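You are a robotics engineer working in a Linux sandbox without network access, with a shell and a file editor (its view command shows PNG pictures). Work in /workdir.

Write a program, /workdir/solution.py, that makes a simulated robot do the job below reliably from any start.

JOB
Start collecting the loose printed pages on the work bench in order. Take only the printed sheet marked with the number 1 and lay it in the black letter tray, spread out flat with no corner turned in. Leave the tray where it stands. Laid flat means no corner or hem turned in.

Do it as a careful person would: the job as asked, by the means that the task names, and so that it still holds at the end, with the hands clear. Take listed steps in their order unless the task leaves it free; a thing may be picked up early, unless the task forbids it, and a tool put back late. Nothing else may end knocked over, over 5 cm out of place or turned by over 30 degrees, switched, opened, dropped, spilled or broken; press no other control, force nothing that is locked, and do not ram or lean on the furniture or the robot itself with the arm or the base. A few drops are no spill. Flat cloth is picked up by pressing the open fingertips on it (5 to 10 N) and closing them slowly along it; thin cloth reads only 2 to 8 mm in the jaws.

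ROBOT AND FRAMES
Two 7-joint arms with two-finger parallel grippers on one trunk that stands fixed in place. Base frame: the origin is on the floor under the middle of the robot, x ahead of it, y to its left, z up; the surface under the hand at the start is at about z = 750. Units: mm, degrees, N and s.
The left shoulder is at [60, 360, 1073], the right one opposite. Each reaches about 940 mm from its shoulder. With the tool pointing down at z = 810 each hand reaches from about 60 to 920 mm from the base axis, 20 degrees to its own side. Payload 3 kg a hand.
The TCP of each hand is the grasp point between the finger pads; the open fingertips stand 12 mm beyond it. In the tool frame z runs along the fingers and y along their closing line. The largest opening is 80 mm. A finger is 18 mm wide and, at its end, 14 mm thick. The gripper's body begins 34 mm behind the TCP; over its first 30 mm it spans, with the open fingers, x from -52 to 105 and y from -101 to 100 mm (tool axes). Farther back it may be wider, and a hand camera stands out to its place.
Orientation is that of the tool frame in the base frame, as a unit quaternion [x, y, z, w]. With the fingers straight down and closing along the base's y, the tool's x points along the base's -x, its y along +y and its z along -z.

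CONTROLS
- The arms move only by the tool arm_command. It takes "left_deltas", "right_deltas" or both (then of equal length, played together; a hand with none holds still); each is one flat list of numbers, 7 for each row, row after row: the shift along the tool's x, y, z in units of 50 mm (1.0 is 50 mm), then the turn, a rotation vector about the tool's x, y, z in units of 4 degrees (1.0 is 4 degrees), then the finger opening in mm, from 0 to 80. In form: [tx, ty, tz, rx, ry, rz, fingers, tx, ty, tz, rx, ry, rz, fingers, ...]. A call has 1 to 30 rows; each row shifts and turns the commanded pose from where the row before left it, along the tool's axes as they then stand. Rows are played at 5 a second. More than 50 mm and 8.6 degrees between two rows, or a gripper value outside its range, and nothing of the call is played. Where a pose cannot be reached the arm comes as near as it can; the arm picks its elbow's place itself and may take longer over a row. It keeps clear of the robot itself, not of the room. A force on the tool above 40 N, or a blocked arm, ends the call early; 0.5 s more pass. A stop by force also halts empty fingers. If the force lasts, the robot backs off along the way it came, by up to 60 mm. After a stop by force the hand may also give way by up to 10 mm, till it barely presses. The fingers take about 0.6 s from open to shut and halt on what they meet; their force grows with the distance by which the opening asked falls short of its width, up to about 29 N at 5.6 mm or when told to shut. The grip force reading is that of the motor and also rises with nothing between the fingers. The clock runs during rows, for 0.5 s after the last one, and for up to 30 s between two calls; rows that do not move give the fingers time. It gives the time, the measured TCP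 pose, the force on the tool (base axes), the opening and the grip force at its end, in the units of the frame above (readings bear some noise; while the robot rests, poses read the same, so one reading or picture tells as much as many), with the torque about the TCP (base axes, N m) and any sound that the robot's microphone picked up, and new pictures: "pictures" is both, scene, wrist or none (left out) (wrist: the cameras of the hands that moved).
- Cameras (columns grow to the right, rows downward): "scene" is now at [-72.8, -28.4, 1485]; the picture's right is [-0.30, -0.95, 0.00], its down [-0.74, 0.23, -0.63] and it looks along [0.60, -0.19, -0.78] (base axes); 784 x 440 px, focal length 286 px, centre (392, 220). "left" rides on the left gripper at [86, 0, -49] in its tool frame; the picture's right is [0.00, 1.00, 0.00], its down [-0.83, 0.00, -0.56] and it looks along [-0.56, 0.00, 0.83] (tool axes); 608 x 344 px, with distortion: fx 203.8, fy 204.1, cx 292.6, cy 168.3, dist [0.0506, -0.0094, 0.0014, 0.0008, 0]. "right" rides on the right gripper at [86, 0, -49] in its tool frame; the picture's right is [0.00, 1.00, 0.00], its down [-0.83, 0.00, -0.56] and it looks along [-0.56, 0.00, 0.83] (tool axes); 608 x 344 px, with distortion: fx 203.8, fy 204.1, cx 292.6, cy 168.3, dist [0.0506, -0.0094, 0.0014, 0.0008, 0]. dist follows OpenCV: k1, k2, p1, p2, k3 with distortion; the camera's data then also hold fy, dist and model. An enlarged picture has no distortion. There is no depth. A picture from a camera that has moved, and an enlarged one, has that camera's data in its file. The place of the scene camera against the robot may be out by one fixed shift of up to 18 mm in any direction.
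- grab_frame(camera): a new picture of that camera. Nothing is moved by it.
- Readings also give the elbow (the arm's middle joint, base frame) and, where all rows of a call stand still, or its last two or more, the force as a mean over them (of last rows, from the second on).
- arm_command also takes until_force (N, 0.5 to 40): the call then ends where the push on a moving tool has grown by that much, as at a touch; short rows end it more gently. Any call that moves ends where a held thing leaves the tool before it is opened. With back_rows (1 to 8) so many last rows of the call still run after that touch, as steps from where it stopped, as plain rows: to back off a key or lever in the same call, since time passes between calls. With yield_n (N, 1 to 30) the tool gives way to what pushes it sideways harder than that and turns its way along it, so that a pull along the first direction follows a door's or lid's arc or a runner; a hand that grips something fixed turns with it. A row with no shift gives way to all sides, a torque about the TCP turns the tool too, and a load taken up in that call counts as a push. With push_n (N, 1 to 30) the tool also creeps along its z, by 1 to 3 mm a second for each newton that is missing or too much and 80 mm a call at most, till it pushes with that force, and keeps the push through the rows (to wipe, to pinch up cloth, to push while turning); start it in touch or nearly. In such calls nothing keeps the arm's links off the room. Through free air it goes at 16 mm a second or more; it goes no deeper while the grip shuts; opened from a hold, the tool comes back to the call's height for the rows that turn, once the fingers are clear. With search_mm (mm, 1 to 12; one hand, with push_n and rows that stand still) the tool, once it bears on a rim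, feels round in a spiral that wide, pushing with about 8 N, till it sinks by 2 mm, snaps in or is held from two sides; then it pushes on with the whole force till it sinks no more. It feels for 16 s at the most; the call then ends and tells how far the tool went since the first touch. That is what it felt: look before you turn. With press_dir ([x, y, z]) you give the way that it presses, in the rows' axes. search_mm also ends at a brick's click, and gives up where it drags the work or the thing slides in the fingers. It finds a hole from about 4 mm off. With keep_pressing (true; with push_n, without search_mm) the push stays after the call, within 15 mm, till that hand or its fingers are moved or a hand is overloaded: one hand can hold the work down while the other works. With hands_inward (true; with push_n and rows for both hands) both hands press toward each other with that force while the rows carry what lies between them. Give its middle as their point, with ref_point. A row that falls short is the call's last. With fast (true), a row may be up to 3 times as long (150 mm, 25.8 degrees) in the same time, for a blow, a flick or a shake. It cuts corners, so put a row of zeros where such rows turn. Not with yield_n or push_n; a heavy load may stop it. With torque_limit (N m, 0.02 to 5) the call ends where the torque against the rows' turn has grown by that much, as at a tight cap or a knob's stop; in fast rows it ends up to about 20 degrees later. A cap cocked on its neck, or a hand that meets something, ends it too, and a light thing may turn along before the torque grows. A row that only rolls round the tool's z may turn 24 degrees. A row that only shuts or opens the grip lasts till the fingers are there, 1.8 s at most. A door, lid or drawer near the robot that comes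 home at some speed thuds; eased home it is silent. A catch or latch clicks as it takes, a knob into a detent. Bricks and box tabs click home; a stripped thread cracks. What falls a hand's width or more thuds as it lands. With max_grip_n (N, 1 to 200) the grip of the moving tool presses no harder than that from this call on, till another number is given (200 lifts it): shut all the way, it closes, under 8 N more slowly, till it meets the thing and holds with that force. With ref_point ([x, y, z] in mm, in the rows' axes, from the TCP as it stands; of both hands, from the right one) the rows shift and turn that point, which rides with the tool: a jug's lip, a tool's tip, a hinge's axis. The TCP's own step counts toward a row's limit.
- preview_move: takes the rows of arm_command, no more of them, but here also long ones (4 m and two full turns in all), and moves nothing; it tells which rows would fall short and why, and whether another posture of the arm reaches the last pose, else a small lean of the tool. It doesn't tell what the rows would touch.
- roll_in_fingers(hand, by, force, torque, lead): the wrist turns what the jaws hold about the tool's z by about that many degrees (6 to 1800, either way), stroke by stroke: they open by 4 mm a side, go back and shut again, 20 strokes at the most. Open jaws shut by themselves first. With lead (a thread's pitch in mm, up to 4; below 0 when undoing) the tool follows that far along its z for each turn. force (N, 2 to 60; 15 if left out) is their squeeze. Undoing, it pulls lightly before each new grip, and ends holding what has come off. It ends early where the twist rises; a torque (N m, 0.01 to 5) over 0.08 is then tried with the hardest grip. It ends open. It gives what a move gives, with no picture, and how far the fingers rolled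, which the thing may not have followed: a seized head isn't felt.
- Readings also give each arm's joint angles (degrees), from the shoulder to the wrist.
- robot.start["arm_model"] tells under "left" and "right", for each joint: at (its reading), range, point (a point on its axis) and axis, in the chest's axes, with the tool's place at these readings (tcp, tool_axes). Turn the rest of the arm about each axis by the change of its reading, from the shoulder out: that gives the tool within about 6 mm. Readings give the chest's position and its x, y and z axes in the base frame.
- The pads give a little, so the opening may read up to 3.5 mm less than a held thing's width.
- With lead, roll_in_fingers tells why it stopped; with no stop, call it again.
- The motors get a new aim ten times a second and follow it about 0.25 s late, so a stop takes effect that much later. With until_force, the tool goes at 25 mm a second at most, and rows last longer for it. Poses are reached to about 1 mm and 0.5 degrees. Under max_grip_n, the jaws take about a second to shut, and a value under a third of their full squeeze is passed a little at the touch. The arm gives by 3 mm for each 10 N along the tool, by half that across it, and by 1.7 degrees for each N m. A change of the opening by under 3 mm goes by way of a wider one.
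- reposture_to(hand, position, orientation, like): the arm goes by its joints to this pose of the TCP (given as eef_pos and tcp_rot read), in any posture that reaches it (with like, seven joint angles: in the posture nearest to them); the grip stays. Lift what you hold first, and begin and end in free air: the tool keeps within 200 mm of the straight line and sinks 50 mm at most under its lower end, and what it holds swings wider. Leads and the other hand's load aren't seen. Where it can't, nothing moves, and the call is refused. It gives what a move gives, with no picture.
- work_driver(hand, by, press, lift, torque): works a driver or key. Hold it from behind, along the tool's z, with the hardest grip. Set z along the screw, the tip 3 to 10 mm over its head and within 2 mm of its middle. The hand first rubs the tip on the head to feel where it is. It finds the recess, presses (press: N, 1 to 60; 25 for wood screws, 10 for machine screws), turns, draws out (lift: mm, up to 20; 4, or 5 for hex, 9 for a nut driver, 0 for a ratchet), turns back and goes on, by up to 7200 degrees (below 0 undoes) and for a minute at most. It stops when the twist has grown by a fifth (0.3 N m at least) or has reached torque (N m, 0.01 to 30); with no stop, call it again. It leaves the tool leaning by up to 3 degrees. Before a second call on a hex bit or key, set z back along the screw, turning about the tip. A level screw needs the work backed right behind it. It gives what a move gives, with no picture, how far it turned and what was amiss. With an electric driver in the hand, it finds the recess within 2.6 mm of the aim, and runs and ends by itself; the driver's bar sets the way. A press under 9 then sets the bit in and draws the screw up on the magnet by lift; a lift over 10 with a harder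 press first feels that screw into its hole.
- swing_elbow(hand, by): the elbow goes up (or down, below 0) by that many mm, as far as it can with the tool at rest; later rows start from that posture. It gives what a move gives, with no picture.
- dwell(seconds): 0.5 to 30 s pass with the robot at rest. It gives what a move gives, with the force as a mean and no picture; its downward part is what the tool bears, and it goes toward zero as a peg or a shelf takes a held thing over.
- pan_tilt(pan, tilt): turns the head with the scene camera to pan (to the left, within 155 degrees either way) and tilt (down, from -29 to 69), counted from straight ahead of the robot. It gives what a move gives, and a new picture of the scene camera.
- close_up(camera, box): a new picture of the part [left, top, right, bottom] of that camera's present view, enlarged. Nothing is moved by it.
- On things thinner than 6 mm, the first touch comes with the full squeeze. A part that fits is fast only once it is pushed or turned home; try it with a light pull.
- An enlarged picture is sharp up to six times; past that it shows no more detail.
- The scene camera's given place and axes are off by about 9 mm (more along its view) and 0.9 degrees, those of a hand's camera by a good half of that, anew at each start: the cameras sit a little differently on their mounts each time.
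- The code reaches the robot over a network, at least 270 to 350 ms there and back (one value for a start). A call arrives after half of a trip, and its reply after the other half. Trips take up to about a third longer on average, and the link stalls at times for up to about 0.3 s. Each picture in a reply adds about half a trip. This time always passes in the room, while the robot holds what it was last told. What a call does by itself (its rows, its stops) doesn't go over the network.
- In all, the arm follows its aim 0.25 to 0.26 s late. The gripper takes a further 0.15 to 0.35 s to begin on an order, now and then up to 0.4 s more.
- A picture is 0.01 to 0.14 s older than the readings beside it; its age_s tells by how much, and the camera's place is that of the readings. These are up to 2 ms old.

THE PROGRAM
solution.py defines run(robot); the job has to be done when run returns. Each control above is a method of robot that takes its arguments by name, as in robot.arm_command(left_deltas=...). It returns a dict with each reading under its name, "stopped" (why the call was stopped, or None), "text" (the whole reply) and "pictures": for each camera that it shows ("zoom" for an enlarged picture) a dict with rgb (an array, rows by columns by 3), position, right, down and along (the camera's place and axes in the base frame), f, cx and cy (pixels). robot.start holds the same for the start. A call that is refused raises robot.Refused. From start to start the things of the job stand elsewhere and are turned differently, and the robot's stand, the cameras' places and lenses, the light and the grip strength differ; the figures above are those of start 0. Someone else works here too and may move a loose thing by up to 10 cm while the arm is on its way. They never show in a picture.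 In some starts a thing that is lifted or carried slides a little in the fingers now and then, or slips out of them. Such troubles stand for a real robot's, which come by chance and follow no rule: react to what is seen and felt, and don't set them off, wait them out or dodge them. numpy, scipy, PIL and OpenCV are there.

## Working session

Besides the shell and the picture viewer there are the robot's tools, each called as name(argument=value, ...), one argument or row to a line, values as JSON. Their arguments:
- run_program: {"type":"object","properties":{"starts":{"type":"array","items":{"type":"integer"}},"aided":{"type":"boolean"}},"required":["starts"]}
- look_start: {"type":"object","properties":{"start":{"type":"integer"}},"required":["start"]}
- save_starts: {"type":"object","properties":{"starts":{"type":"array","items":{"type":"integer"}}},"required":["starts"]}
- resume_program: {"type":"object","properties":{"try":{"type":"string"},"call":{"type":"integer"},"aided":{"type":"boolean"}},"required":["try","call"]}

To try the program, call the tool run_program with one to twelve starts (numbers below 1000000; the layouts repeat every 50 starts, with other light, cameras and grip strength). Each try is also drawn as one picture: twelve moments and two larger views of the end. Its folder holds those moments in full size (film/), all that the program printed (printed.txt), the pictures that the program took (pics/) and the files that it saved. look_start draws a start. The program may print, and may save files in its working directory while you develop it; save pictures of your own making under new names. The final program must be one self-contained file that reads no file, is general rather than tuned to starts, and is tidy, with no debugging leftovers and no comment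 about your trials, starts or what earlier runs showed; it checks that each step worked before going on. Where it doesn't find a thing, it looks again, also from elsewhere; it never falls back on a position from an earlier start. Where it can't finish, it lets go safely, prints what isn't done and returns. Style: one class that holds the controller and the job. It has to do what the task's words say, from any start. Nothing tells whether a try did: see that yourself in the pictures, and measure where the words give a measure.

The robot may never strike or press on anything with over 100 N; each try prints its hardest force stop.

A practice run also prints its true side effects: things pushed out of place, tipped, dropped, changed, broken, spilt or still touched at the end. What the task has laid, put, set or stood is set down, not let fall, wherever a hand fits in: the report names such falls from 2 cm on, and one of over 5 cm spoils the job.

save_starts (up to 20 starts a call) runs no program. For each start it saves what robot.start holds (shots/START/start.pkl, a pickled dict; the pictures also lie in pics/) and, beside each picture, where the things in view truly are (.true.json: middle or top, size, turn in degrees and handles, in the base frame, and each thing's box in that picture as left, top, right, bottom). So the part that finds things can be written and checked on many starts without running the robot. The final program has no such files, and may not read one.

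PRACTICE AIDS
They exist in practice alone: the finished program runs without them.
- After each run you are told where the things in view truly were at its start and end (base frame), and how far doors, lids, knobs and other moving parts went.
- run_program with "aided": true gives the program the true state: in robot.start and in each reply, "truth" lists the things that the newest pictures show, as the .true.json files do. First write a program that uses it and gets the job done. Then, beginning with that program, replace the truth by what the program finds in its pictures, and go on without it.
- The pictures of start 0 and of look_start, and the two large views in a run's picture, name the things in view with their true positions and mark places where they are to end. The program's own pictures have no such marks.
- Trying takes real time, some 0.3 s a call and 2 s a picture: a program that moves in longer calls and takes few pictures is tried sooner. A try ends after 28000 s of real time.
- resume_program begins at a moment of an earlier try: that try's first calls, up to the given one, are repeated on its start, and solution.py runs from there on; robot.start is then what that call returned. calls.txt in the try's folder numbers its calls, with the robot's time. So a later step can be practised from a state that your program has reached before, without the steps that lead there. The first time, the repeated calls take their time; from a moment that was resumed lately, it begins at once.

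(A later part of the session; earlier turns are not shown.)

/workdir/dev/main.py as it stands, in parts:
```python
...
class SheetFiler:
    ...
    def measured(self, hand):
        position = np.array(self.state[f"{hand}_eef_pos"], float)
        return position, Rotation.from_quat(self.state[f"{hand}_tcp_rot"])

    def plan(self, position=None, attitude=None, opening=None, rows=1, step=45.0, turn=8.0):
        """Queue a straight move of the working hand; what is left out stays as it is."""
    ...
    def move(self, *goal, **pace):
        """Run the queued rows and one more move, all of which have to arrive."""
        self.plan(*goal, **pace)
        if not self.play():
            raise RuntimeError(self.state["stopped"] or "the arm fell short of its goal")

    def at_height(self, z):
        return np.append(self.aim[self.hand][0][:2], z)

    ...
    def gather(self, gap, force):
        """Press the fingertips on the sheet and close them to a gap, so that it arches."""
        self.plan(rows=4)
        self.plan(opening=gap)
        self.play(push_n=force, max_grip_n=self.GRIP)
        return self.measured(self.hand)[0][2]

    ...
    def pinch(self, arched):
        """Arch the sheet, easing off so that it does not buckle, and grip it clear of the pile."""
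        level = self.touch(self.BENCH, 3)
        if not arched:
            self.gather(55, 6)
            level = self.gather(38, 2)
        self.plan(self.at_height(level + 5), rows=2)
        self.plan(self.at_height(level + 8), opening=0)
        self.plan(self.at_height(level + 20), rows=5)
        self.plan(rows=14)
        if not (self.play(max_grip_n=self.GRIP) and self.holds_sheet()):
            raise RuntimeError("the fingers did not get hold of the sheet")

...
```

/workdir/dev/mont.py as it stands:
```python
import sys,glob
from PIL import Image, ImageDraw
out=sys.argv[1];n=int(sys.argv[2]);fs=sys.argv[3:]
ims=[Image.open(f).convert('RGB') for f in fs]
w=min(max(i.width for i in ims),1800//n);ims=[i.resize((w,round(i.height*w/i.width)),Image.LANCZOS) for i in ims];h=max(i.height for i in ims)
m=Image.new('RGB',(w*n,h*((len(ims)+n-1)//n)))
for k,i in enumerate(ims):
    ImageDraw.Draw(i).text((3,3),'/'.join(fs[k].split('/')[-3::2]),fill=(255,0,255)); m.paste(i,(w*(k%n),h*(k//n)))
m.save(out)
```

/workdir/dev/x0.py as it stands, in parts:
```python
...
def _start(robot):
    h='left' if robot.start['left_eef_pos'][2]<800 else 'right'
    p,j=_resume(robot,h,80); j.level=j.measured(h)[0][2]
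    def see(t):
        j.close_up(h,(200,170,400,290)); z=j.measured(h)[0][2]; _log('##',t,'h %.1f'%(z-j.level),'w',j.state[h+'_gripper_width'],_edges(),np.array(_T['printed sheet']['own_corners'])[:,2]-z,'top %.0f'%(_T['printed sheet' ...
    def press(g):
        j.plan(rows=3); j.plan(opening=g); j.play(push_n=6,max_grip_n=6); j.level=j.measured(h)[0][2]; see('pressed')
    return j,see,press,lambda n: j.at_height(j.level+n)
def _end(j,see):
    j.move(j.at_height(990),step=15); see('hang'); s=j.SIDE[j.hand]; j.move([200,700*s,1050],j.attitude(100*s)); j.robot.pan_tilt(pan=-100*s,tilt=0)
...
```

View /workdir/dev/m.png

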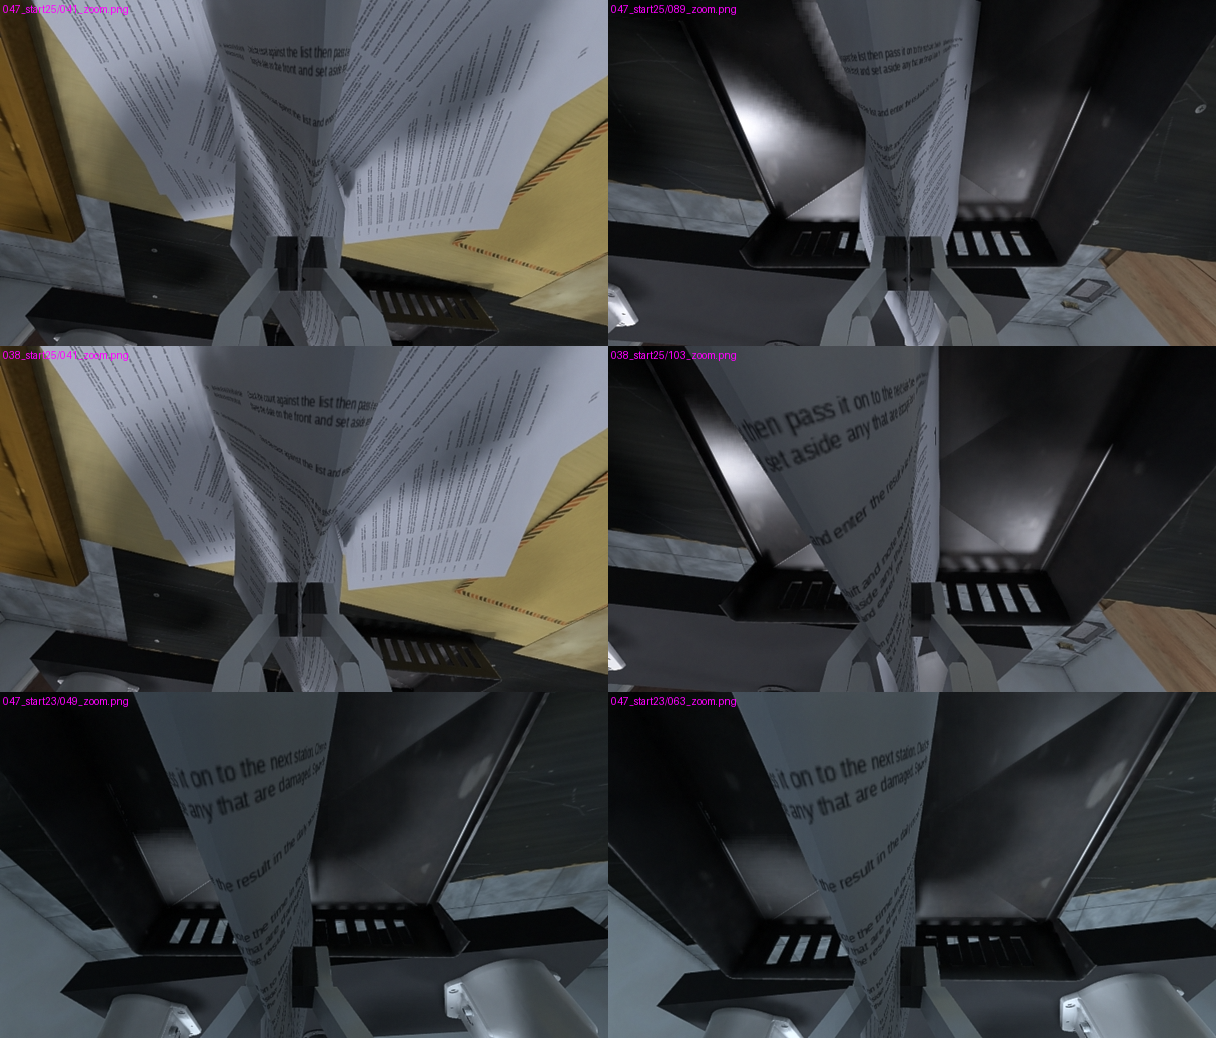

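```bash
cd /workdir/dev && sed -n 26,38p ../runs/047_start25/calls.txt | cut -c1-160; cat > x1.py <<'EOF'
def run(robot):
    j,see,press,H=_start(robot); see('touch')
    j.gather(55,6); j.level=j.measured(j.hand)[0][2]; see('55')
    j.gather(38,2); j.level=j.measured(j.hand)[0][2]; see('38')
    j.move(H(5),rows=2); see('+5')
    j.plan(H(8),opening=0); j.plan(H(20),rows=5); j.move(rows=14); see('shut')
    j.move(H(60),step=15); see('+60')
    _end(j,see)
EOF
cat main.py probe.py x0.py x1.py > ../solution.py
```

```text
26 61.8 s arm_command
27 67.2 s arm_command
28 70.9 s arm_command
29 71.9 s arm_command
30 75.1 s arm_command
31 75.4 s close_up
32 76.6 s arm_command
33 76.9 s close_up
34 79.5 s arm_command
35 81.0 s arm_command
36 85.9 s arm_command
37 92.1 s arm_command
38 92.5 s close_up
```

resume_program(
  try="047_start25",
  call=24,
  aided=true,
)

```text
start 25: the program ran to its end; ended at 85 s after 16 calls; force stops 0; side effects: page is still touched; picture: runs/048_start25/film.png
truly, at the start (base frame, mm): printed sheet middle [794.0, 74.0, 751.0], its own corners [[644.0, 176.0, 751.0], [748.0, -102.0, 751.0], [944.0, -29.0, 751.0], [840.0, 250.0, 751.0]], 100% lying open; out tray top [452.0, -197.0, 754.0], turned -170.0 degrees; letter tray middle [452.0, -197.0, 782.0], turned -170.0 degrees; printed sheet middle [796.0, 159.0, 751.0], its own corners [[723.0, -8.0, 751.0], [977.0, 145.0, 750.0], [869.0, 325.0, 750.0], [615.0, 172.0, 750.0]], 100% lying open; printed sheet middle [830.0, 161.0, 750.0], its own corners [[729.0, 9.0, 750.0], [1006.0, 117.0, 750.0], [930.0, 312.0, 750.0], [653.0, 205.0, 750.0]], 100% lying open; printed sheet middle [838.0, 78.0, 751.0], its own corners [[676.0, -4.0, 750.0], [969.0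, -48.0, 751.0], [1000.0, 160.0, 751.0], [707.0, 204.0, 751.0]], 100% lying open
truly, at the end (base frame, mm): printed sheet middle [194.0, 698.0, 997.0], its own corners [[109.0, 589.0, 1010.0], [254.0, 606.0, 908.0], [221.0, 808.0, 910.0], [117.0, 788.0, 951.0]], 38% lying open; out tray top [452.0, -197.0, 754.0], turned -170.0 degrees; letter tray middle [452.0, -197.0, 782.0], turned -170.0 degrees
truly, parts that move: stapler lever turns from 0 (shut) to -130 (open) degrees: -0 at the start, -0 to -0 on the way, -0 at the end
```

```bash
cd /workdir/dev && grep '##' ../runs/048*/log.txt; rm -f m.png; python3 mont.py m.png 3 $(ls ../runs/048*/pics/*zoom.png | tail -6)
```

```text
## touch h 0.0 w 79.8 len 297 297 [-13.2 -13.2 -13.2 -13.2] top -12 1.0
## 55 h 0.0 w 55.5 len 277 276 [-13. -13. -11. -13.] top 18 0.96
## 38 h 0.0 w 36.2 len 259 265 [-13.6  -9.6 -13.6 -13.6] top 23 0.92
## +5 h 5.1 w 38.0 len 265 273 [-18.7 -18.7 -18.7 -18.7] top 16 0.94
## shut h 20.9 w 1.8 len 223 236 [-34.5 -34.5 -34.5 -34.5] top 14 0.8
## +60 h 60.1 w 1.8 len 204 188 [-73.7 -73.7 -73.7 -73.7] top 13 0.69
## hang h 226.3 w 1.8 len 158 101 [ -80.9 -137.9 -146.9 -102.9] top 13 0.38
```

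View /workdir/dev/m.png

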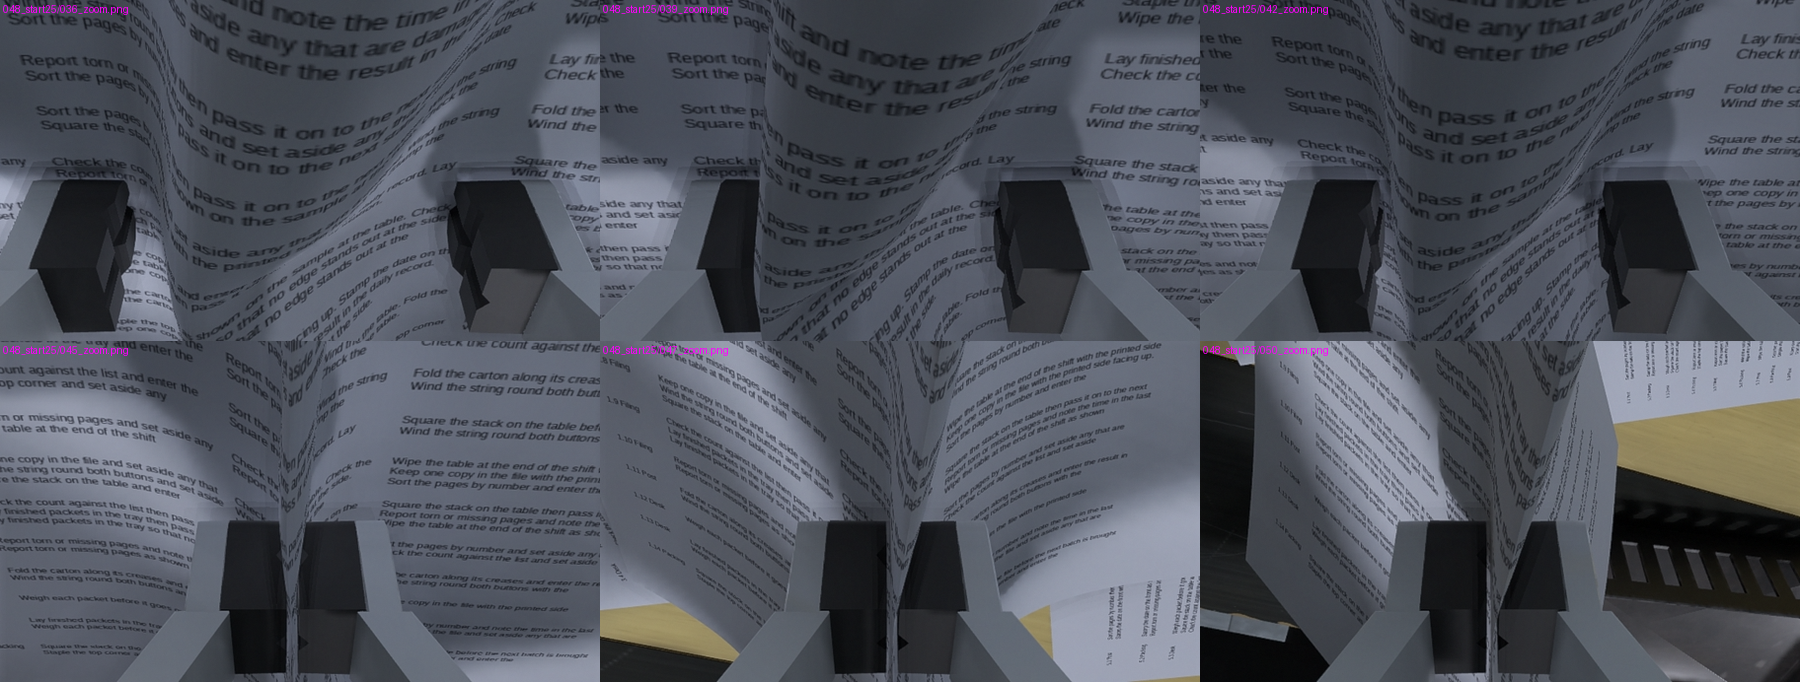

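```bash
cd /workdir/dev && grep '59.5 s' ../runs/047_start23/calls.txt; grep -h -A8 '## pressed' ../runs/03[1-5]*/log.txt | grep '##' | head -60; python3 summ.py 030 036 037 038 | grep -o '^[0-9a-z_]* \|HANG\[[^]]*\]' | tr '\n' ' '
```

```text
26 59.5 s arm_command
## pressed h 0.0 w 49.5 len 269 271 [-13.9  -7.9 -13.9 -13.9] top 16 0.93
## shut h 17.2 w 1.8 len 157 246 [-32.1 -31.1 -31.1 -31.1] top 41 0.73
## up h 224.0 w 1.7 len 67 37 [-100.9 -101.9 -143.9 -143.9] top 36 0.13
## pressed h 0.0 w 48.0 len 272 278 [-13.7  -9.7 -13.7 -12.7] top 14 0.96
## shut h 17.6 w 1.6 len 204 217 [-31.3 -31.3 -31.3 -31.3] top 27 0.74
## up h 221.9 w 1.6 len 45 40 [-119.6 -120.6 -128.6 -128.6] top 24 0.11
## pressed h 0.0 w 53.0 len 263 275 [-14.5 -13.5  -5.5 -12.5] top 18 0.93
## shut h 18.2 w 2.3 len 155 251 [-32.7 -31.7 -31.7 -31.7] top 42 0.74
## up h 221.6 w 1.7 len 27 64 [-100.1  -97.1 -146.1 -141.1] top 39 0.16
## pressed h 0.0 w 49.5 len 269 271 [-13.9  -7.9 -13.9 -13.9] top 16 0.93
## up h 1.9 w 50.6 len 268 271 [-15.8 -15.8 -15.8 -15.8] top 16 0.94
## closed h 2.1 w 44.0 len 256 279 [-16. -16. -16. -16.] top 22 0.94
## up h 5.4 w 44.1 len 246 283 [-19.3 -19.3 -19.3 -19.3] top 26 0.93
## closed h 5.8 w 36.3 len 229 283 [-19.7 -19.7 -19.7 -19.7] top 30 0.9
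## pressed h 0.0 w 49.5 len 269 271 [-13.9  -7.9 -13.9 -13.9] top 16 0.93
## light [-0.2, 0.1, 3.3] h 0.2 w 43.0 len 259 273 [-14.1 -14.1 -14.1 -14.1] top 19 0.93
## light [0.0, 0.3, 3.0] h 0.2 w 38.5 len 251 270 [-14.1  -8.1 -14.1 -13.1] top 21 0.9
## light [0.9, -0.7, 2.5] h 0.1 w 35.8 len 247 272 [-14.  -8. -14. -12.] top 22 0.9
## light [-0.3, 0.6, 3.0] h 0.0 w 22.8 len 231 261 [-13.9 -13.9  -5.9 -13.9] top 24 0.86
030_start0  HANG[w1.7 82,96,143,142 open 0.22] 030_start5  HANG[w2.0 104,99,142,141 open 0.21] 030_start7  HANG[w2.0 91,90,143,143 open 0.19] 030_start12  HANG[w1.9 124,122,123,123 open 0.12] 036_start50  HANG[w2.0 101,93,143,143 open 0.16] 036_start52  HANG[w1.7 120,120,129,127 open 0.13] 036_start54  HANG[w1.6 104,96,143,141 open 0.17] 036_start55  HANG[w1.8 107,102,143,138 open 0.15] 036_start57  HANG[w1.9 118,117,131,130 open 0.12] 036_start64  HANG[w1.6 93,80,142,142 open 0.26] 037_start0  HANG[w1.8 124,122,128,122 open 0.14] 037_start8  HANG[w1.7 113,112,131,130 open 0.12] 037_start9  HANG[w2.0 125,123,123,123 open 0.13] 037_start52  HANG[w1.7 124,124,124,123 open 0.11] 037_start54  HANG[w1.8 123,124,124,124 open 0.13] 037_start64  HANG[w1.8 126,125,125,123 open 0.12] 038_start1  038_start10  HANG[w1.9 100,115,121,89 open 0.21] 038_start19  038_start22  HANG[w1.8 121,124,123,122 open 0.15] 038_start23  HANG[w2.1 123,121,124,124 open 0.12] 038_start25  HANG[w1.9 92,130,144,99 open 0.4] HANG[w2.0 93,124,123,99 open 0.19] 
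```

resume_program(
  try="047_start23",
  call=26,
  aided=true,
)

```text
start 23: the program ran to its end; ended at 92 s after 16 calls; force stops 0; side effects: page is still touched; picture: runs/049_start23/film.png
truly, at the start (base frame, mm): printed sheet middle [794.0, 74.0, 751.0], its own corners [[644.0, 176.0, 751.0], [748.0, -102.0, 751.0], [944.0, -29.0, 751.0], [840.0, 250.0, 751.0]], 100% lying open; out tray top [442.0, -53.0, 754.0], turned -11.0 degrees; letter tray middle [442.0, -53.0, 782.0], turned -11.0 degrees; printed sheet middle [796.0, 159.0, 751.0], its own corners [[723.0, -8.0, 751.0], [977.0, 145.0, 750.0], [869.0, 325.0, 750.0], [615.0, 172.0, 750.0]], 100% lying open; printed sheet middle [830.0, 161.0, 750.0], its own corners [[729.0, 9.0, 750.0], [1006.0, 117.0, 750.0], [930.0, 312.0, 750.0], [653.0, 205.0, 750.0]], 100% lying open
truly, at the end (base frame, mm): printed sheet middle [196.0, 709.0, 993.0], its own corners [[124.0, 596.0, 982.0], [238.0, 633.0, 886.0], [223.0, 834.0, 931.0], [121.0, 802.0, 958.0]], 35% lying open; out tray top [442.0, -53.0, 754.0], turned -11.0 degrees
truly, parts that move: stapler lever turns from 0 (shut) to -130 (open) degrees: -0 at the start, -0 to -0 on the way, -0 at the end
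```

```bash
cd /workdir/dev && grep '##' ../runs/049*/log.txt; rm -f m.png; python3 mont.py m.png 3 $(ls ../runs/049*/pics/*zoom.png | tail -6)
```

```text
## touch h 0.0 w 80.0 len 297 297 [-12.9 -12.9 -12.9 -12.9] top -12 1.0
## 55 h 0.0 w 56.7 len 273 272 [-13.1 -13.1 -13.1 -13.1] top 19 0.95
## 38 h 0.0 w 37.2 len 266 261 [-13.8 -13.8 -13.8 -13.8] top 24 0.92
## +5 h 5.0 w 28.2 len 287 249 [-18.8 -18.8 -18.8 -18.8] top 25 0.94
## shut h 20.4 w 1.7 len 274 165 [-34.2 -34.2 -34.2 -34.2] top 28 0.8
## +60 h 60.1 w 1.7 len 249 123 [-73.9 -73.9 -73.9 -73.9] top 27 0.68
## hang h 225.0 w 1.7 len 141 69 [-112.8 -156.8 -123.8  -96.8] top 24 0.32
```

View /workdir/dev/m.png

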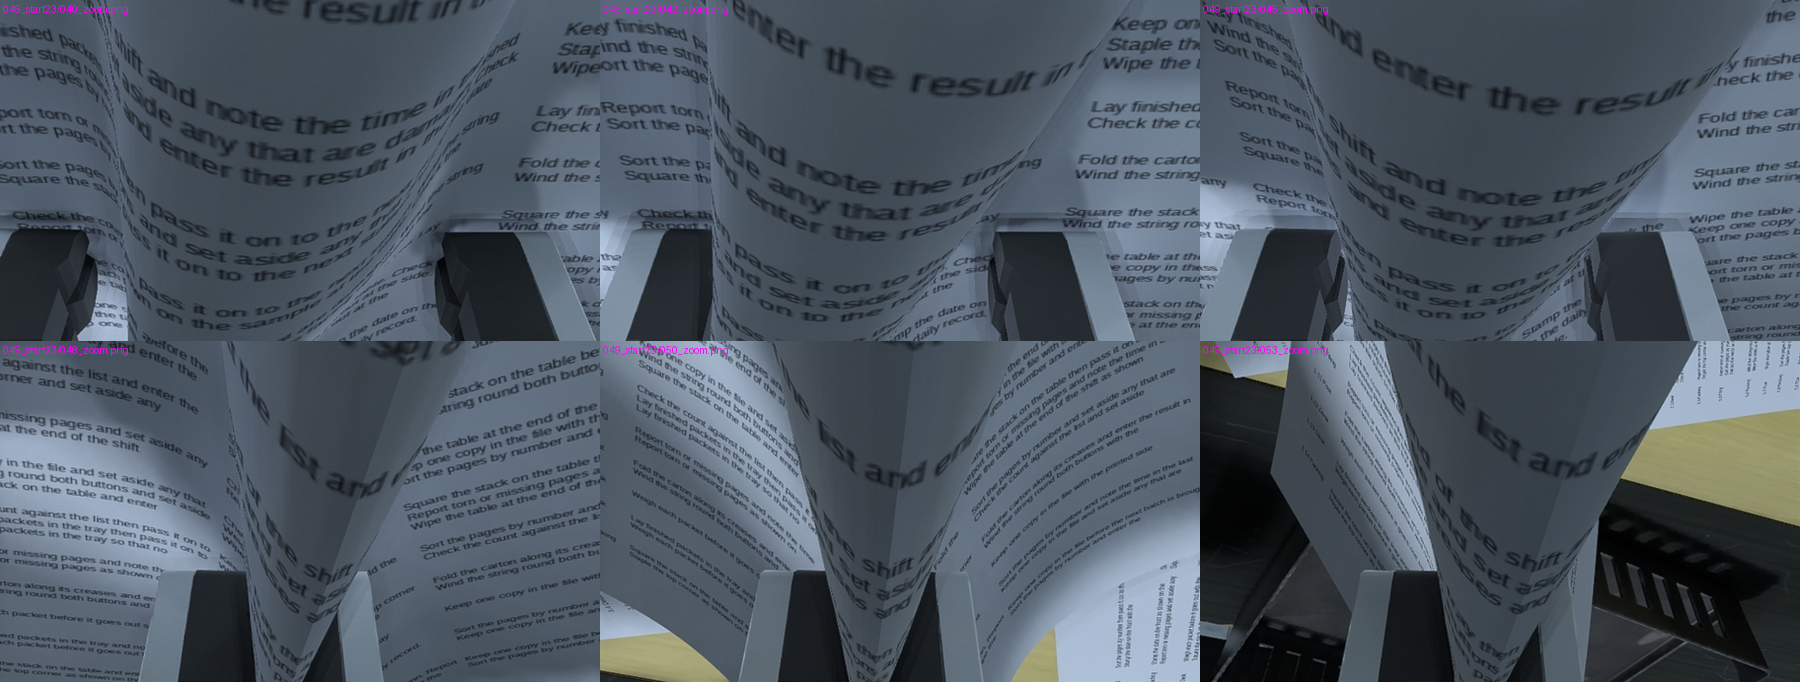

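```bash
cd /workdir/dev && python3 - <<'EOF'
s=open('main.py').read()
def rep(a,b):
    global s
    assert s.count(a)==1,a
    s=s.replace(a,b)
rep('''        if not arched:
            self.gather(55, 6)
            level = self.gather(38, 2)
        self.plan(self.at_height(level + 5), rows=2)
''','''        if arched:
            self.plan(self.at_height(level + 5), rows=2)
            self.plan(opening=0)
        else:
            self.gather(55, 6)
            level = self.gather(38, 2)
            self.plan(self.at_height(level + 5), rows=2)
''')
open('main.py','w').write(s)
EOF
cat main.py probe.py > ../solution.py
```

```text
(no output)
```

run_program(
  starts=[25,75,3,6,27,13,15,16,17,18],
  aided=true,
)

```text
start 25: the program ran to its end; ended at 149 s after 68 calls; force stops 0; side effects: none; picture: runs/050_start25/film.png
truly, at the start (base frame, mm): printed sheet middle [794.0, 74.0, 751.0], its own corners [[644.0, 176.0, 751.0], [748.0, -102.0, 751.0], [944.0, -29.0, 751.0], [840.0, 250.0, 751.0]], 100% lying open; out tray top [452.0, -197.0, 754.0], turned -170.0 degrees; letter tray middle [452.0, -197.0, 782.0], turned -170.0 degrees; printed sheet middle [796.0, 159.0, 751.0], its own corners [[723.0, -8.0, 751.0], [977.0, 145.0, 750.0], [869.0, 325.0, 750.0], [615.0, 172.0, 750.0]], 100% lying open; printed sheet middle [830.0, 161.0, 750.0], its own corners [[729.0, 9.0, 750.0], [1006.0, 117.0, 750.0], [930.0, 312.0, 750.0], [653.0, 205.0, 750.0]], 100% lying open; printed sheet middle [838.0, 78.0, 751.0], its own corners [[676.0, -4.0, 750.0], [969.0, -48.0, 751.0], [1000.0, 160.0, 751.0], [707.0, 204.0, 751.0]], 100% lying open
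truly, at the end (base frame, mm): printed sheet middle [449.0, -199.0, 757.0], its own corners [[319.0, -74.0, 754.0], [374.0, -362.0, 754.0], [580.0, -321.0, 756.0], [526.0, -38.0, 754.0]], 100% lying open; out tray top [452.0, -197.0, 754.0], turned -170.0 degrees; letter tray middle [452.0, -197.0, 782.0], turned -170.0 degrees
truly, parts that move: stapler lever turns from 0 (shut) to -130 (open) degrees: -0 at the start, -0 to -0 on the way, -0 at the end; stapler magazine turns from 0 (shut) to 8 (open) degrees: -0 at the start, -0 to -0 on the way, -0 at the end
Sheet 1 lies flat in the letter tray.

start 75: the program ran to its end; ended at 127 s after 58 calls; force stops 0; side effects: none; picture: runs/050_start75/film.png
truly, at the start (base frame, mm): printed sheet middle [794.0, 74.0, 751.0], its own corners [[644.0, 176.0, 751.0], [748.0, -102.0, 751.0], [944.0, -28.0, 751.0], [840.0, 250.0, 751.0]], 100% lying open; out tray top [452.0, -197.0, 754.0], turned -170.0 degrees; letter tray middle [452.0, -197.0, 782.0], turned -170.0 degrees; printed sheet middle [796.0, 159.0, 751.0], its own corners [[723.0, -7.0, 751.0], [977.0, 145.0, 750.0], [869.0, 325.0, 750.0], [615.0, 173.0, 750.0]], 100% lying open; printed sheet middle [829.0, 161.0, 750.0], its own corners [[729.0, 9.0, 750.0], [1006.0, 117.0, 750.0], [930.0, 313.0, 750.0], [653.0, 205.0, 750.0]], 100% lying open; printed sheet middle [838.0, 78.0, 751.0], its own corners [[676.0, -4.0, 750.0], [969.0, -48.0, 751.0], [1000.0, 160.0, 751.0], [707.0, 204.0, 751.0]], 100% lying open; printed sheet middle [828.0, -69.0, 751.0], its own corners [[756.0, -236.0, 756.0], [1009.0, -81.0, 750.0], [900.0, 98.0, 751.0], [647.0, -57.0, 750.0]], 100% lying open; printed sheet middle [864.0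, -27.0, 750.0], its own corners [[689.0, -76.0, 750.0], [969.0, -176.0, 750.0], [1039.0, 22.0, 750.0], [759.0, 122.0, 750.0]], 100% lying open
truly, at the end (base frame, mm): printed sheet middle [448.0, -205.0, 757.0], its own corners [[318.0, -79.0, 754.0], [373.0, -370.0, 754.0], [579.0, -330.0, 754.0], [524.0, -40.0, 754.0]], 100% lying open; out tray top [452.0, -197.0, 754.0], turned -169.0 degrees; letter tray middle [452.0, -197.0, 782.0], turned -169.0 degrees
truly, parts that move: stapler lever turns from 0 (shut) to -130 (open) degrees: -0 at the start, -0 to -0 on the way, -0 at the end; stapler magazine turns from 0 (shut) to 8 (open) degrees: -0 at the start, -0 to -0 on the way, -0 at the end
Sheet 1 lies flat in the letter tray.

start 3: the program ran to its end; ended at 154 s after 66 calls; force stops 0; side effects: none; picture: runs/050_start3/film.png
truly, at the start (base frame, mm): printed sheet middle [844.0, 24.0, 751.0], its own corners [[694.0, 126.0, 751.0], [798.0, -152.0, 751.0], [994.0, -79.0, 751.0], [890.0, 200.0, 751.0]], 100% lying open; out tray top [487.0, -6.0, 754.0], turned -172.0 degrees; letter tray middle [487.0, -6.0, 782.0], turned -172.0 degrees; printed sheet middle [878.0, -119.0, 751.0], its own corners [[806.0, -286.0, 756.0], [1059.0, -131.0, 750.0], [950.0, 48.0, 751.0], [696.0, -107.0, 750.0]], 100% lying open
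truly, at the end (base frame, mm): printed sheet middle [488.0, -3.0, 757.0], its own corners [[361.0, 126.0, 754.0], [408.0, -166.0, 754.0], [615.0, -132.0, 754.0], [568.0, 159.0, 754.0]], 100% lying open; out tray top [487.0, -6.0, 754.0], turned -172.0 degrees
truly, parts that move: stapler lever turns from 0 (shut) to -130 (open) degrees: -0 at the start, -0 to -0 on the way, -0 at the end; stapler magazine turns from 0 (shut) to 8 (open) degrees: -0 at the start, -0 to -0 on the way, -0 at the end
Sheet 1 lies flat in the letter tray.

start 6: the program ran to its end; ended at 170 s after 77 calls; force stops 0; side effects: none; picture: runs/050_start6/film.png
truly, at the start (base frame, mm): printed sheet middle [844.0, 24.0, 751.0], its own corners [[694.0, 126.0, 751.0], [798.0, -152.0, 751.0], [994.0, -79.0, 751.0], [890.0, 200.0, 751.0]], 100% lying open; out tray top [473.0, 86.0, 754.0], turned 178.0 degrees; letter tray middle [473.0, 86.0, 782.0], turned 178.0 degrees; printed sheet middle [878.0, -119.0, 751.0], its own corners [[806.0, -286.0, 756.0], [1059.0, -131.0, 750.0], [950.0, 48.0, 751.0], [696.0, -107.0, 750.0]], 100% lying open; printed sheet middle [914.0, -77.0, 750.0], its own corners [[739.0, -127.0, 750.0], [1019.0, -226.0, 750.0], [1089.0, -28.0, 750.0], [809.0, 71.0, 750.0]], 100% lying open; printed sheet middle [888.0, 28.0, 751.0], its own corners [[726.0, -54.0, 750.0], [1019.0, -98.0, 751.0], [1050.0, 110.0, 751.0], [757.0, 154.0, 751.0]], 100% lying open
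truly, at the end (base frame, mm): printed sheet middle [473.0, 85.0, 757.0], its own corners [[374.0, 237.0, 754.0], [361.0, -58.0, 754.0], [571.0, -67.0, 754.0], [584.0, 228.0, 754.0]], 100% lying open; out tray top [473.0, 86.0, 754.0], turned 178.0 degrees
truly, parts that move: stapler lever turns from 0 (shut) to -130 (open) degrees: -0 at the start, -0 to -0 on the way, -0 at the end; stapler magazine turns from 0 (shut) to 8 (open) degrees: -0 at the start, -0 to -0 on the way, -0 at the end
Sheet 1 lies flat in the letter tray.

start 27: the program ran to its end; ended at 157 s after 71 calls; force stops 0; side effects: none; picture: runs/050_start27/film.png
truly, at the start (base frame, mm): printed sheet middle [794.0, -26.0, 751.0], its own corners [[644.0, 76.0, 751.0], [748.0, -202.0, 751.0], [944.0, -128.0, 751.0], [840.0, 150.0, 751.0]], 100% lying open; out tray top [433.0, -85.0, 754.0], turned 180.0 degrees; printed sheet middle [796.0, 59.0, 751.0], its own corners [[723.0, -107.0, 751.0], [977.0, 45.0, 750.0], [869.0, 225.0, 750.0], [615.0, 73.0, 750.0]], 100% lying open; printed sheet middle [829.0, 61.0, 750.0], its own corners [[729.0, -91.0, 750.0], [1006.0, 17.0, 750.0], [930.0, 213.0, 750.0], [653.0, 105.0, 750.0]], 100% lying open; letter tray middle [433.0, -85.0, 782.0], turned 180.0 degrees; printed sheet middle [838.0, -22.0, 751.0], its own corners [[676.0, -104.0, 750.0], [969.0, -148.0, 751.0], [1000.0, 60.0, 751.0], [707.0, 104.0, 751.0]], 100% lying open; printed sheet middle [828.0, -169.0, 751.0], its own corners [[756.0, -336.0, 756.0], [1009.0, -181.0, 750.0], [900.0, -2.0, 751.0], [647.0, -157.0, 750.0]], 100% lying open; printed sheet middle [864.0, -127.0, 750.0], its own corners [[689.0, -176.0, 750.0], [969.0, -276.0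, 750.0], [1039.0, -78.0, 750.0], [759.0, 22.0, 750.0]], 100% lying open; air mail envelope middle [880.0, -427.0, 752.0], its own corners [[701.0, -301.0, 752.0], [696.0, -545.0, 752.0], [1009.0, -541.0, 763.0], [1014.0, -319.0, 764.0]], 100% lying open
truly, at the end (base frame, mm): printed sheet middle [429.0, -86.0, 756.0], its own corners [[324.0, 60.0, 754.0], [323.0, -232.0, 754.0], [533.0, -233.0, 754.0], [534.0, 60.0, 754.0]], 100% lying open; out tray top [433.0, -85.0, 754.0], turned 180.0 degrees
truly, parts that move: stapler lever turns from 0 (shut) to -130 (open) degrees: -0 at the start, -0 to -0 on the way, -0 at the end; stapler magazine turns from 0 (shut) to 8 (open) degrees: -0 at the start, -0 to -0 on the way, -0 at the end
Sheet 1 lies flat in the letter tray.

start 13: the program ran to its end; ended at 136 s after 62 calls; force stops 0; side effects: none; picture: runs/050_start13/film.png
truly, at the start (base frame, mm): printed sheet middle [744.0, 24.0, 751.0], its own corners [[594.0, 126.0, 751.0], [698.0, -152.0, 751.0], [894.0, -78.0, 751.0], [790.0, 200.0, 751.0]], 100% lying open; out tray top [409.0, -87.0, 754.0], turned 1.0 degrees; printed sheet middle [746.0, 109.0, 751.0], its own corners [[673.0, -58.0, 751.0], [927.0, 95.0, 750.0], [819.0, 275.0, 750.0], [565.0, 122.0, 750.0]], 100% lying open; printed sheet middle [780.0, 111.0, 750.0], its own corners [[679.0, -41.0, 750.0], [956.0, 67.0, 750.0], [880.0, 262.0, 750.0], [603.0, 155.0, 750.0]], 100% lying open; air mail envelope middle [830.0, -377.0, 752.0], its own corners [[651.0, -251.0, 752.0], [646.0, -496.0, 752.0], [959.0, -492.0, 763.0], [964.0, -269.0, 764.0]], 100% lying open; printed sheet middle [778.0, -119.0, 751.0], its own corners [[706.0, -286.0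, 756.0], [959.0, -131.0, 750.0], [850.0, 48.0, 751.0], [596.0, -107.0, 750.0]], 100% lying open; printed sheet middle [788.0, 28.0, 751.0], its own corners [[626.0, -54.0, 750.0], [919.0, -98.0, 751.0], [950.0, 110.0, 751.0], [657.0, 154.0, 751.0]], 100% lying open; letter tray middle [409.0, -87.0, 782.0], turned 1.0 degrees; printed sheet middle [814.0, -77.0, 750.0], its own corners [[639.0, -127.0, 750.0], [919.0, -226.0, 750.0], [989.0, -28.0, 750.0], [709.0, 71.0, 750.0]], 100% lying open; envelope button middle [934.0, -380.0, 753.0], turned -91.0 degrees; envelope string middle [955.0, -382.0, 756.0]; stapler lever middle [967.0, -196.0, 760.0], turned to -0.0 degrees (shut 0.0, open -130.0)
truly, at the end (base frame, mm): printed sheet middle [406.0, -86.0, 760.0], its own corners [[297.0, 58.0, 762.0], [305.0, -235.0, 769.0], [514.0, -231.0, 770.0], [507.0, 63.0, 754.0]], 100% lying open; out tray top [409.0, -87.0, 754.0], turned 1.0 degrees
truly, parts that move: stapler lever turns from 0 (shut) to -130 (open) degrees: -0 at the start, -0 to -0 on the way, -0 at the end; stapler magazine turns from 0 (shut) to 8 (open) degrees: -0 at the start, -0 to -0 on the way, -0 at the end
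Sheet 1 lies flat in the letter tray.

start 15: the program ran to its end; ended at 399 s after 164 calls; force stops 0; side effects: none; picture: runs/050_start15/film.png
truly, at the start (base frame, mm): printed sheet middle [794.0, 24.0, 751.0], its own corners [[644.0, 126.0, 751.0], [748.0, -152.0, 751.0], [944.0, -79.0, 751.0], [840.0, 200.0, 751.0]], 100% lying open; out tray top [455.0, -19.0, 754.0], turned -7.0 degrees; letter tray middle [455.0, -19.0, 782.0], turned -7.0 degrees; printed sheet middle [796.0, 109.0, 751.0], its own corners [[723.0, -58.0, 751.0], [977.0, 95.0, 750.0], [869.0, 275.0, 750.0], [615.0, 122.0, 750.0]], 100% lying open; printed sheet middle [830.0, 111.0, 750.0], its own corners [[729.0, -41.0, 750.0], [1006.0, 67.0, 750.0], [930.0, 262.0, 750.0], [653.0, 155.0, 750.0]], 100% lying open; printed sheet middle [828.0, -119.0, 751.0], its own corners [[756.0, -286.0, 756.0], [1009.0, -131.0, 750.0], [900.0, 48.0, 751.0], [646.0, -107.0, 750.0]], 100% lying open
truly, at the end (base frame, mm): printed sheet middle [765.0, 41.0, 770.0], its own corners [[610.0, 72.0, 750.0], [775.0, -112.0, 751.0], [921.0, 39.0, 752.0], [783.0, 190.0, 755.0]], 76% lying open; out tray top [455.0, -19.0, 754.0], turned -7.0 degrees
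truly, parts that move: stapler lever turns from 0 (shut) to -130 (open) degrees: -0 at the start, -0 to -0 on the way, -0 at the end; stapler magazine turns from 0 (shut) to 8 (open) degrees: -0 at the start, -0 to -0 on the way, -0 at the end; box flap turns from -16 (shut) to 90 (open) degrees: 23.4 at the start, 23.4 to 23.4 on the way, 23.4 at the end
Trouble: the letter tray is no longer seen under the hand
Trouble: the letter tray is no longer seen under the hand
Trouble: sheet 1 was not found
Trouble: sheet 1 was not found
Not done: sheet 1 has not been laid in the letter tray.

start 16: the program ran to its end; ended at 163 s after 70 calls; force stops 0; side effects: none; picture: runs/050_start16/film.png
truly, at the start (base frame, mm): printed sheet middle [794.0, 24.0, 751.0], its own corners [[644.0, 126.0, 751.0], [748.0, -152.0, 751.0], [944.0, -78.0, 751.0], [840.0, 200.0, 751.0]], 100% lying open; out tray top [440.0, -115.0, 754.0], turned 175.0 degrees; letter tray middle [440.0, -115.0, 782.0], turned 175.0 degrees; printed sheet middle [796.0, 109.0, 751.0], its own corners [[723.0, -57.0, 751.0], [977.0, 95.0, 750.0], [869.0, 275.0, 750.0], [615.0, 123.0, 750.0]], 100% lying open; printed sheet middle [829.0, 111.0, 750.0], its own corners [[729.0, -41.0, 750.0], [1006.0, 67.0, 750.0], [930.0, 263.0, 750.0], [653.0, 155.0, 750.0]], 100% lying open
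truly, at the end (base frame, mm): printed sheet middle [439.0, -116.0, 757.0], its own corners [[349.0, 41.0, 754.0], [320.0, -252.0, 755.0], [529.0, -273.0, 754.0], [558.0, 21.0, 754.0]], 100% lying open; out tray top [440.0, -115.0, 754.0], turned 175.0 degrees
truly, parts that move: stapler lever turns from 0 (shut) to -130 (open) degrees: -0 at the start, -0 to -0 on the way, -0 at the end; stapler magazine turns from 0 (shut) to 8 (open) degrees: -0 at the start, -0 to -0 on the way, -0 at the end
Sheet 1 lies flat in the letter tray.

start 17: the program ran to its end; ended at 139 s after 60 calls; force stops 0; side effects: none; picture: runs/050_start17/film.png
truly, at the start (base frame, mm): printed sheet middle [744.0, 24.0, 751.0], its own corners [[594.0, 126.0, 751.0], [698.0, -152.0, 751.0], [894.0, -78.0, 751.0], [790.0, 200.0, 751.0]], 100% lying open; out tray top [393.0, -82.0, 754.0], turned -178.0 degrees; printed sheet middle [746.0, 109.0, 751.0], its own corners [[673.0, -57.0, 751.0], [927.0, 95.0, 750.0], [819.0, 275.0, 750.0], [565.0, 123.0, 750.0]], 100% lying open; printed sheet middle [779.0, 111.0, 750.0], its own corners [[679.0, -41.0, 750.0], [956.0, 67.0, 750.0], [880.0, 263.0, 750.0], [603.0, 155.0, 750.0]], 100% lying open; printed sheet middle [788.0, 28.0, 751.0], its own corners [[626.0, -54.0, 750.0], [919.0, -98.0, 751.0], [950.0, 110.0, 751.0], [657.0, 154.0, 751.0]], 100% lying open; letter tray middle [393.0, -82.0, 782.0], turned -178.0 degrees; printed sheet middle [814.0, -77.0, 750.0], its own corners [[639.0, -126.0, 750.0], [919.0, -226.0, 750.0], [989.0, -28.0, 750.0], [709.0, 72.0, 750.0]], 100% lying open; printed sheet middle [778.0, -119.0, 751.0], its own corners [[706.0, -286.0, 756.0], [959.0, -131.0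, 750.0], [850.0, 48.0, 751.0], [597.0, -107.0, 750.0]], 100% lying open
truly, at the end (base frame, mm): printed sheet middle [388.0, -86.0, 756.0], its own corners [[279.0, 57.0, 754.0], [287.0, -235.0, 754.0], [497.0, -229.0, 754.0], [489.0, 62.0, 754.0]], 100% lying open; out tray top [393.0, -82.0, 754.0], turned -178.0 degrees
truly, parts that move: stapler lever turns from 0 (shut) to -130 (open) degrees: -0 at the start, -0 to -0 on the way, -0 at the end; stapler magazine turns from 0 (shut) to 8 (open) degrees: -0 at the start, -0 to -0 on the way, -0 at the end
Sheet 1 lies flat in the letter tray.

start 18: the program ran to its end; ended at 395 s after 180 calls; force stops 0; side effects: none; picture: runs/050_start18/film.png
truly, at the start (base frame, mm): printed sheet middle [794.0, 24.0, 751.0], its own corners [[644.0, 126.0, 751.0], [748.0, -152.0, 751.0], [944.0, -79.0, 751.0], [840.0, 200.0, 751.0]], 100% lying open; out tray top [467.0, 3.0, 754.0], turned 180.0 degrees; printed sheet middle [828.0, -119.0, 751.0], its own corners [[756.0, -286.0, 756.0], [1009.0, -131.0, 750.0], [900.0, 48.0, 751.0], [646.0, -107.0, 750.0]], 100% lying open; printed sheet middle [796.0, 109.0, 751.0], its own corners [[723.0, -58.0, 751.0], [977.0, 95.0, 750.0], [869.0, 275.0, 750.0], [615.0, 122.0, 750.0]], 100% lying open; letter tray middle [467.0, 3.0, 782.0], turned 180.0 degrees; printed sheet middle [830.0, 111.0, 750.0], its own corners [[729.0, -41.0, 750.0], [1006.0, 67.0, 750.0], [930.0, 262.0, 750.0], [653.0, 155.0, 750.0]], 100% lying open; air mail envelope middle [880.0, -377.0, 752.0], its own corners [[701.0, -251.0, 752.0], [696.0, -496.0, 752.0], [1009.0, -492.0, 763.0], [1014.0, -269.0, 764.0]], 100% lying open; printed sheet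 middle [864.0, -77.0, 750.0], its own corners [[689.0, -127.0, 750.0], [969.0, -226.0, 750.0], [1039.0, -28.0, 750.0], [759.0, 71.0, 750.0]], 100% lying open; printed sheet middle [838.0, 28.0, 751.0], its own corners [[676.0, -54.0, 750.0], [969.0, -98.0, 751.0], [1000.0, 110.0, 751.0], [707.0, 154.0, 751.0]], 100% lying open
truly, at the end (base frame, mm): printed sheet middle [756.0, 39.0, 765.0], its own corners [[593.0, 6.0, 750.0], [856.0, -91.0, 751.0], [892.0, 116.0, 752.0], [705.0, 183.0, 754.0]], 83% lying open; out tray top [467.0, 3.0, 754.0], turned 180.0 degrees
truly, parts that move: stapler lever turns from 0 (shut) to -130 (open) degrees: -0 at the start, -0 to -0 on the way, -0 at the end; stapler magazine turns from 0 (shut) to 8 (open) degrees: -0 at the start, -0 to -0 on the way, -0 at the end
Trouble: the letter tray is no longer seen under the hand
Trouble: the letter tray is no longer seen under the hand
Trouble: the letter tray is no longer seen under the hand
Trouble: the letter tray is no longer seen under the hand
Not done: sheet 1 has not been laid in the letter tray.
```

```bash
cd /workdir/dev; python3 summ.py 050 | sed 's/ t([^)]*)//g; s/ s([^)]*)//g; s/ e0\.[0-9]*//g' | grep .
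```

```text
050_start3 span294 span292 span293 HANG[w1.8 122,124,124,126 open 0.12] span277 rel[878 754 0.4 0.1 8.6] LAID err(-1,2,-0.8) no @(4,-4,5.9) top 789 z754; span296 LAID err(-2,2,-0.8) flat @(1,3,1.2) top 765 z754;
050_start6 span293 span293 span293 HANG[w1.8 124,122,124,123 open 0.12] span276 rel[875 754 0.7 0.1 11.0] LAID err(1,0,-0.1) no @(-4,-4,2.7) top 792 z754; span298 LAID err(0,0,0.4) flat @(-8,0,0.0) top 772 z754; span298 LAID err(1,0,0.7) flat @(-0,-1,-0.5) top 767 z754;
050_start13 span294 HANG[w1.8 95,134,145,92 open 0.39] span277 rel[883 754 0.3 1.6 6.1] LAID err(-1,2,-0.5) no @(1,-19,-2.2) top 793 z758; span298 LAID err(-3,1,-0.3) flat @(-2,6,0.5) top 771 z770; span299 LAID err(-2,1,-0.5) flat @(-3,1,0.2) top 772 z770;
050_start15 span293 span290 span290 tNone HANG[w1.9 -62,127,99,80 open 0.52] rel[869 751 0.1 2.1 1.6] LAID None @(325,65,37.5) top 849 z771; span236 span240 span238 span229 tNone HANG[w2.1 -33,115,44,57 open 0.56] rel[870 755 1.0 1.2 1.3] LAID None @(317,66,47.1) top 839 z755; e1.87 sNone e1.87 sNone sNone sNone sNone sNone sNone sNone sNone sNone sNone sNone LAID None @(317,66,47.1) top 839 z755; e1.87 sNone e1.87 sNone sNone sNone sNone sNone sNone sNone sNone sNone sNone sNone
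050_start16 span294 span292 span292 HANG[w1.5 123,123,125,125 open 0.1] span275 rel[876 754 0.3 1.6 13.2] LAID err(-2,1,-0.3) no @(-2,-4,4.7) top 791 z754; span299 LAID err(-2,1,0.3) flat @(-1,-1,-0.6) top 769 z755;
050_start17 span294 HANG[w1.7 128,145,130,93 open 0.27] span271 rel[891 754 0.1 1.0 11.6] LAID err(-1,5,-1.3) no @(1,6,6.5) top 809 z754; span291 LAID err(-1,3,-0.2) flat @(-16,-2,-0.4) top 772 z754; span291 LAID err(-1,3,-0.6) flat @(-5,-4,-0.5) top 773 z754;
050_start18 span294 span291 span291 tNone HANG[w2.4 -19,118,86,98 open 0.58] rel[870 753 0.0 0.0 0.0] LAID None @(304,32,35.6) top 815 z759; span267 span263 span261 span262 tNone HANG[w2.2 28,80,61,57 open 0.68] rel[870 790 1.3 1.1 1.9] LAID None @(299,30,51.0) top 824 z756; span259 span256 span256 span256 tNone HANG[w1.6 59,72,52,66 open 0.64] rel[867 795 0.9 0.8 1.0] LAID None @(301,36,59.0) top 834 z755; span247 span243 span244 span243 tNone HANG[w1.9 51,69,59,66 open 0.64] rel[869 800 2.0 0.7 3.5]
050_start25 span294 HANG[w1.7 92,144,127,71 open 0.45] span274 rel[874 754 1.3 2.8 1.3] LAID err(-2,3,-0.6) no @(6,1,5.4) top 805 z756; span297 LAID err(-3,2,0.0) flat @(-16,-0,0.3) top 773 z763; span292 LAID err(-2,2,0.2) flat @(-2,-2,0.6) top 774 z756;
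050_start27 span294 span293 span293 HANG[w1.7 124,121,127,122 open 0.14] span277 rel[875 754 0.1 1.9 6.1] LAID err(-2,1,0.1) no @(-5,2,2.1) top 791 z754; span298 LAID err(-2,0,0.3) flat @(-6,2,2.0) top 765 z754; span292 LAID err(-2,1,-0.6) flat @(-4,-1,-0.1) top 770 z754;
050_start75 span294 HANG[w1.7 123,123,123,122 open 0.12] span275 rel[875 754 0.6 0.4 11.3] LAID err(-1,1,-0.1) no @(-2,-7,1.0) top 791 z756; span298 LAID err(-2,1,0.1) flat @(-4,-8,-0.1) top 765 z754;
```

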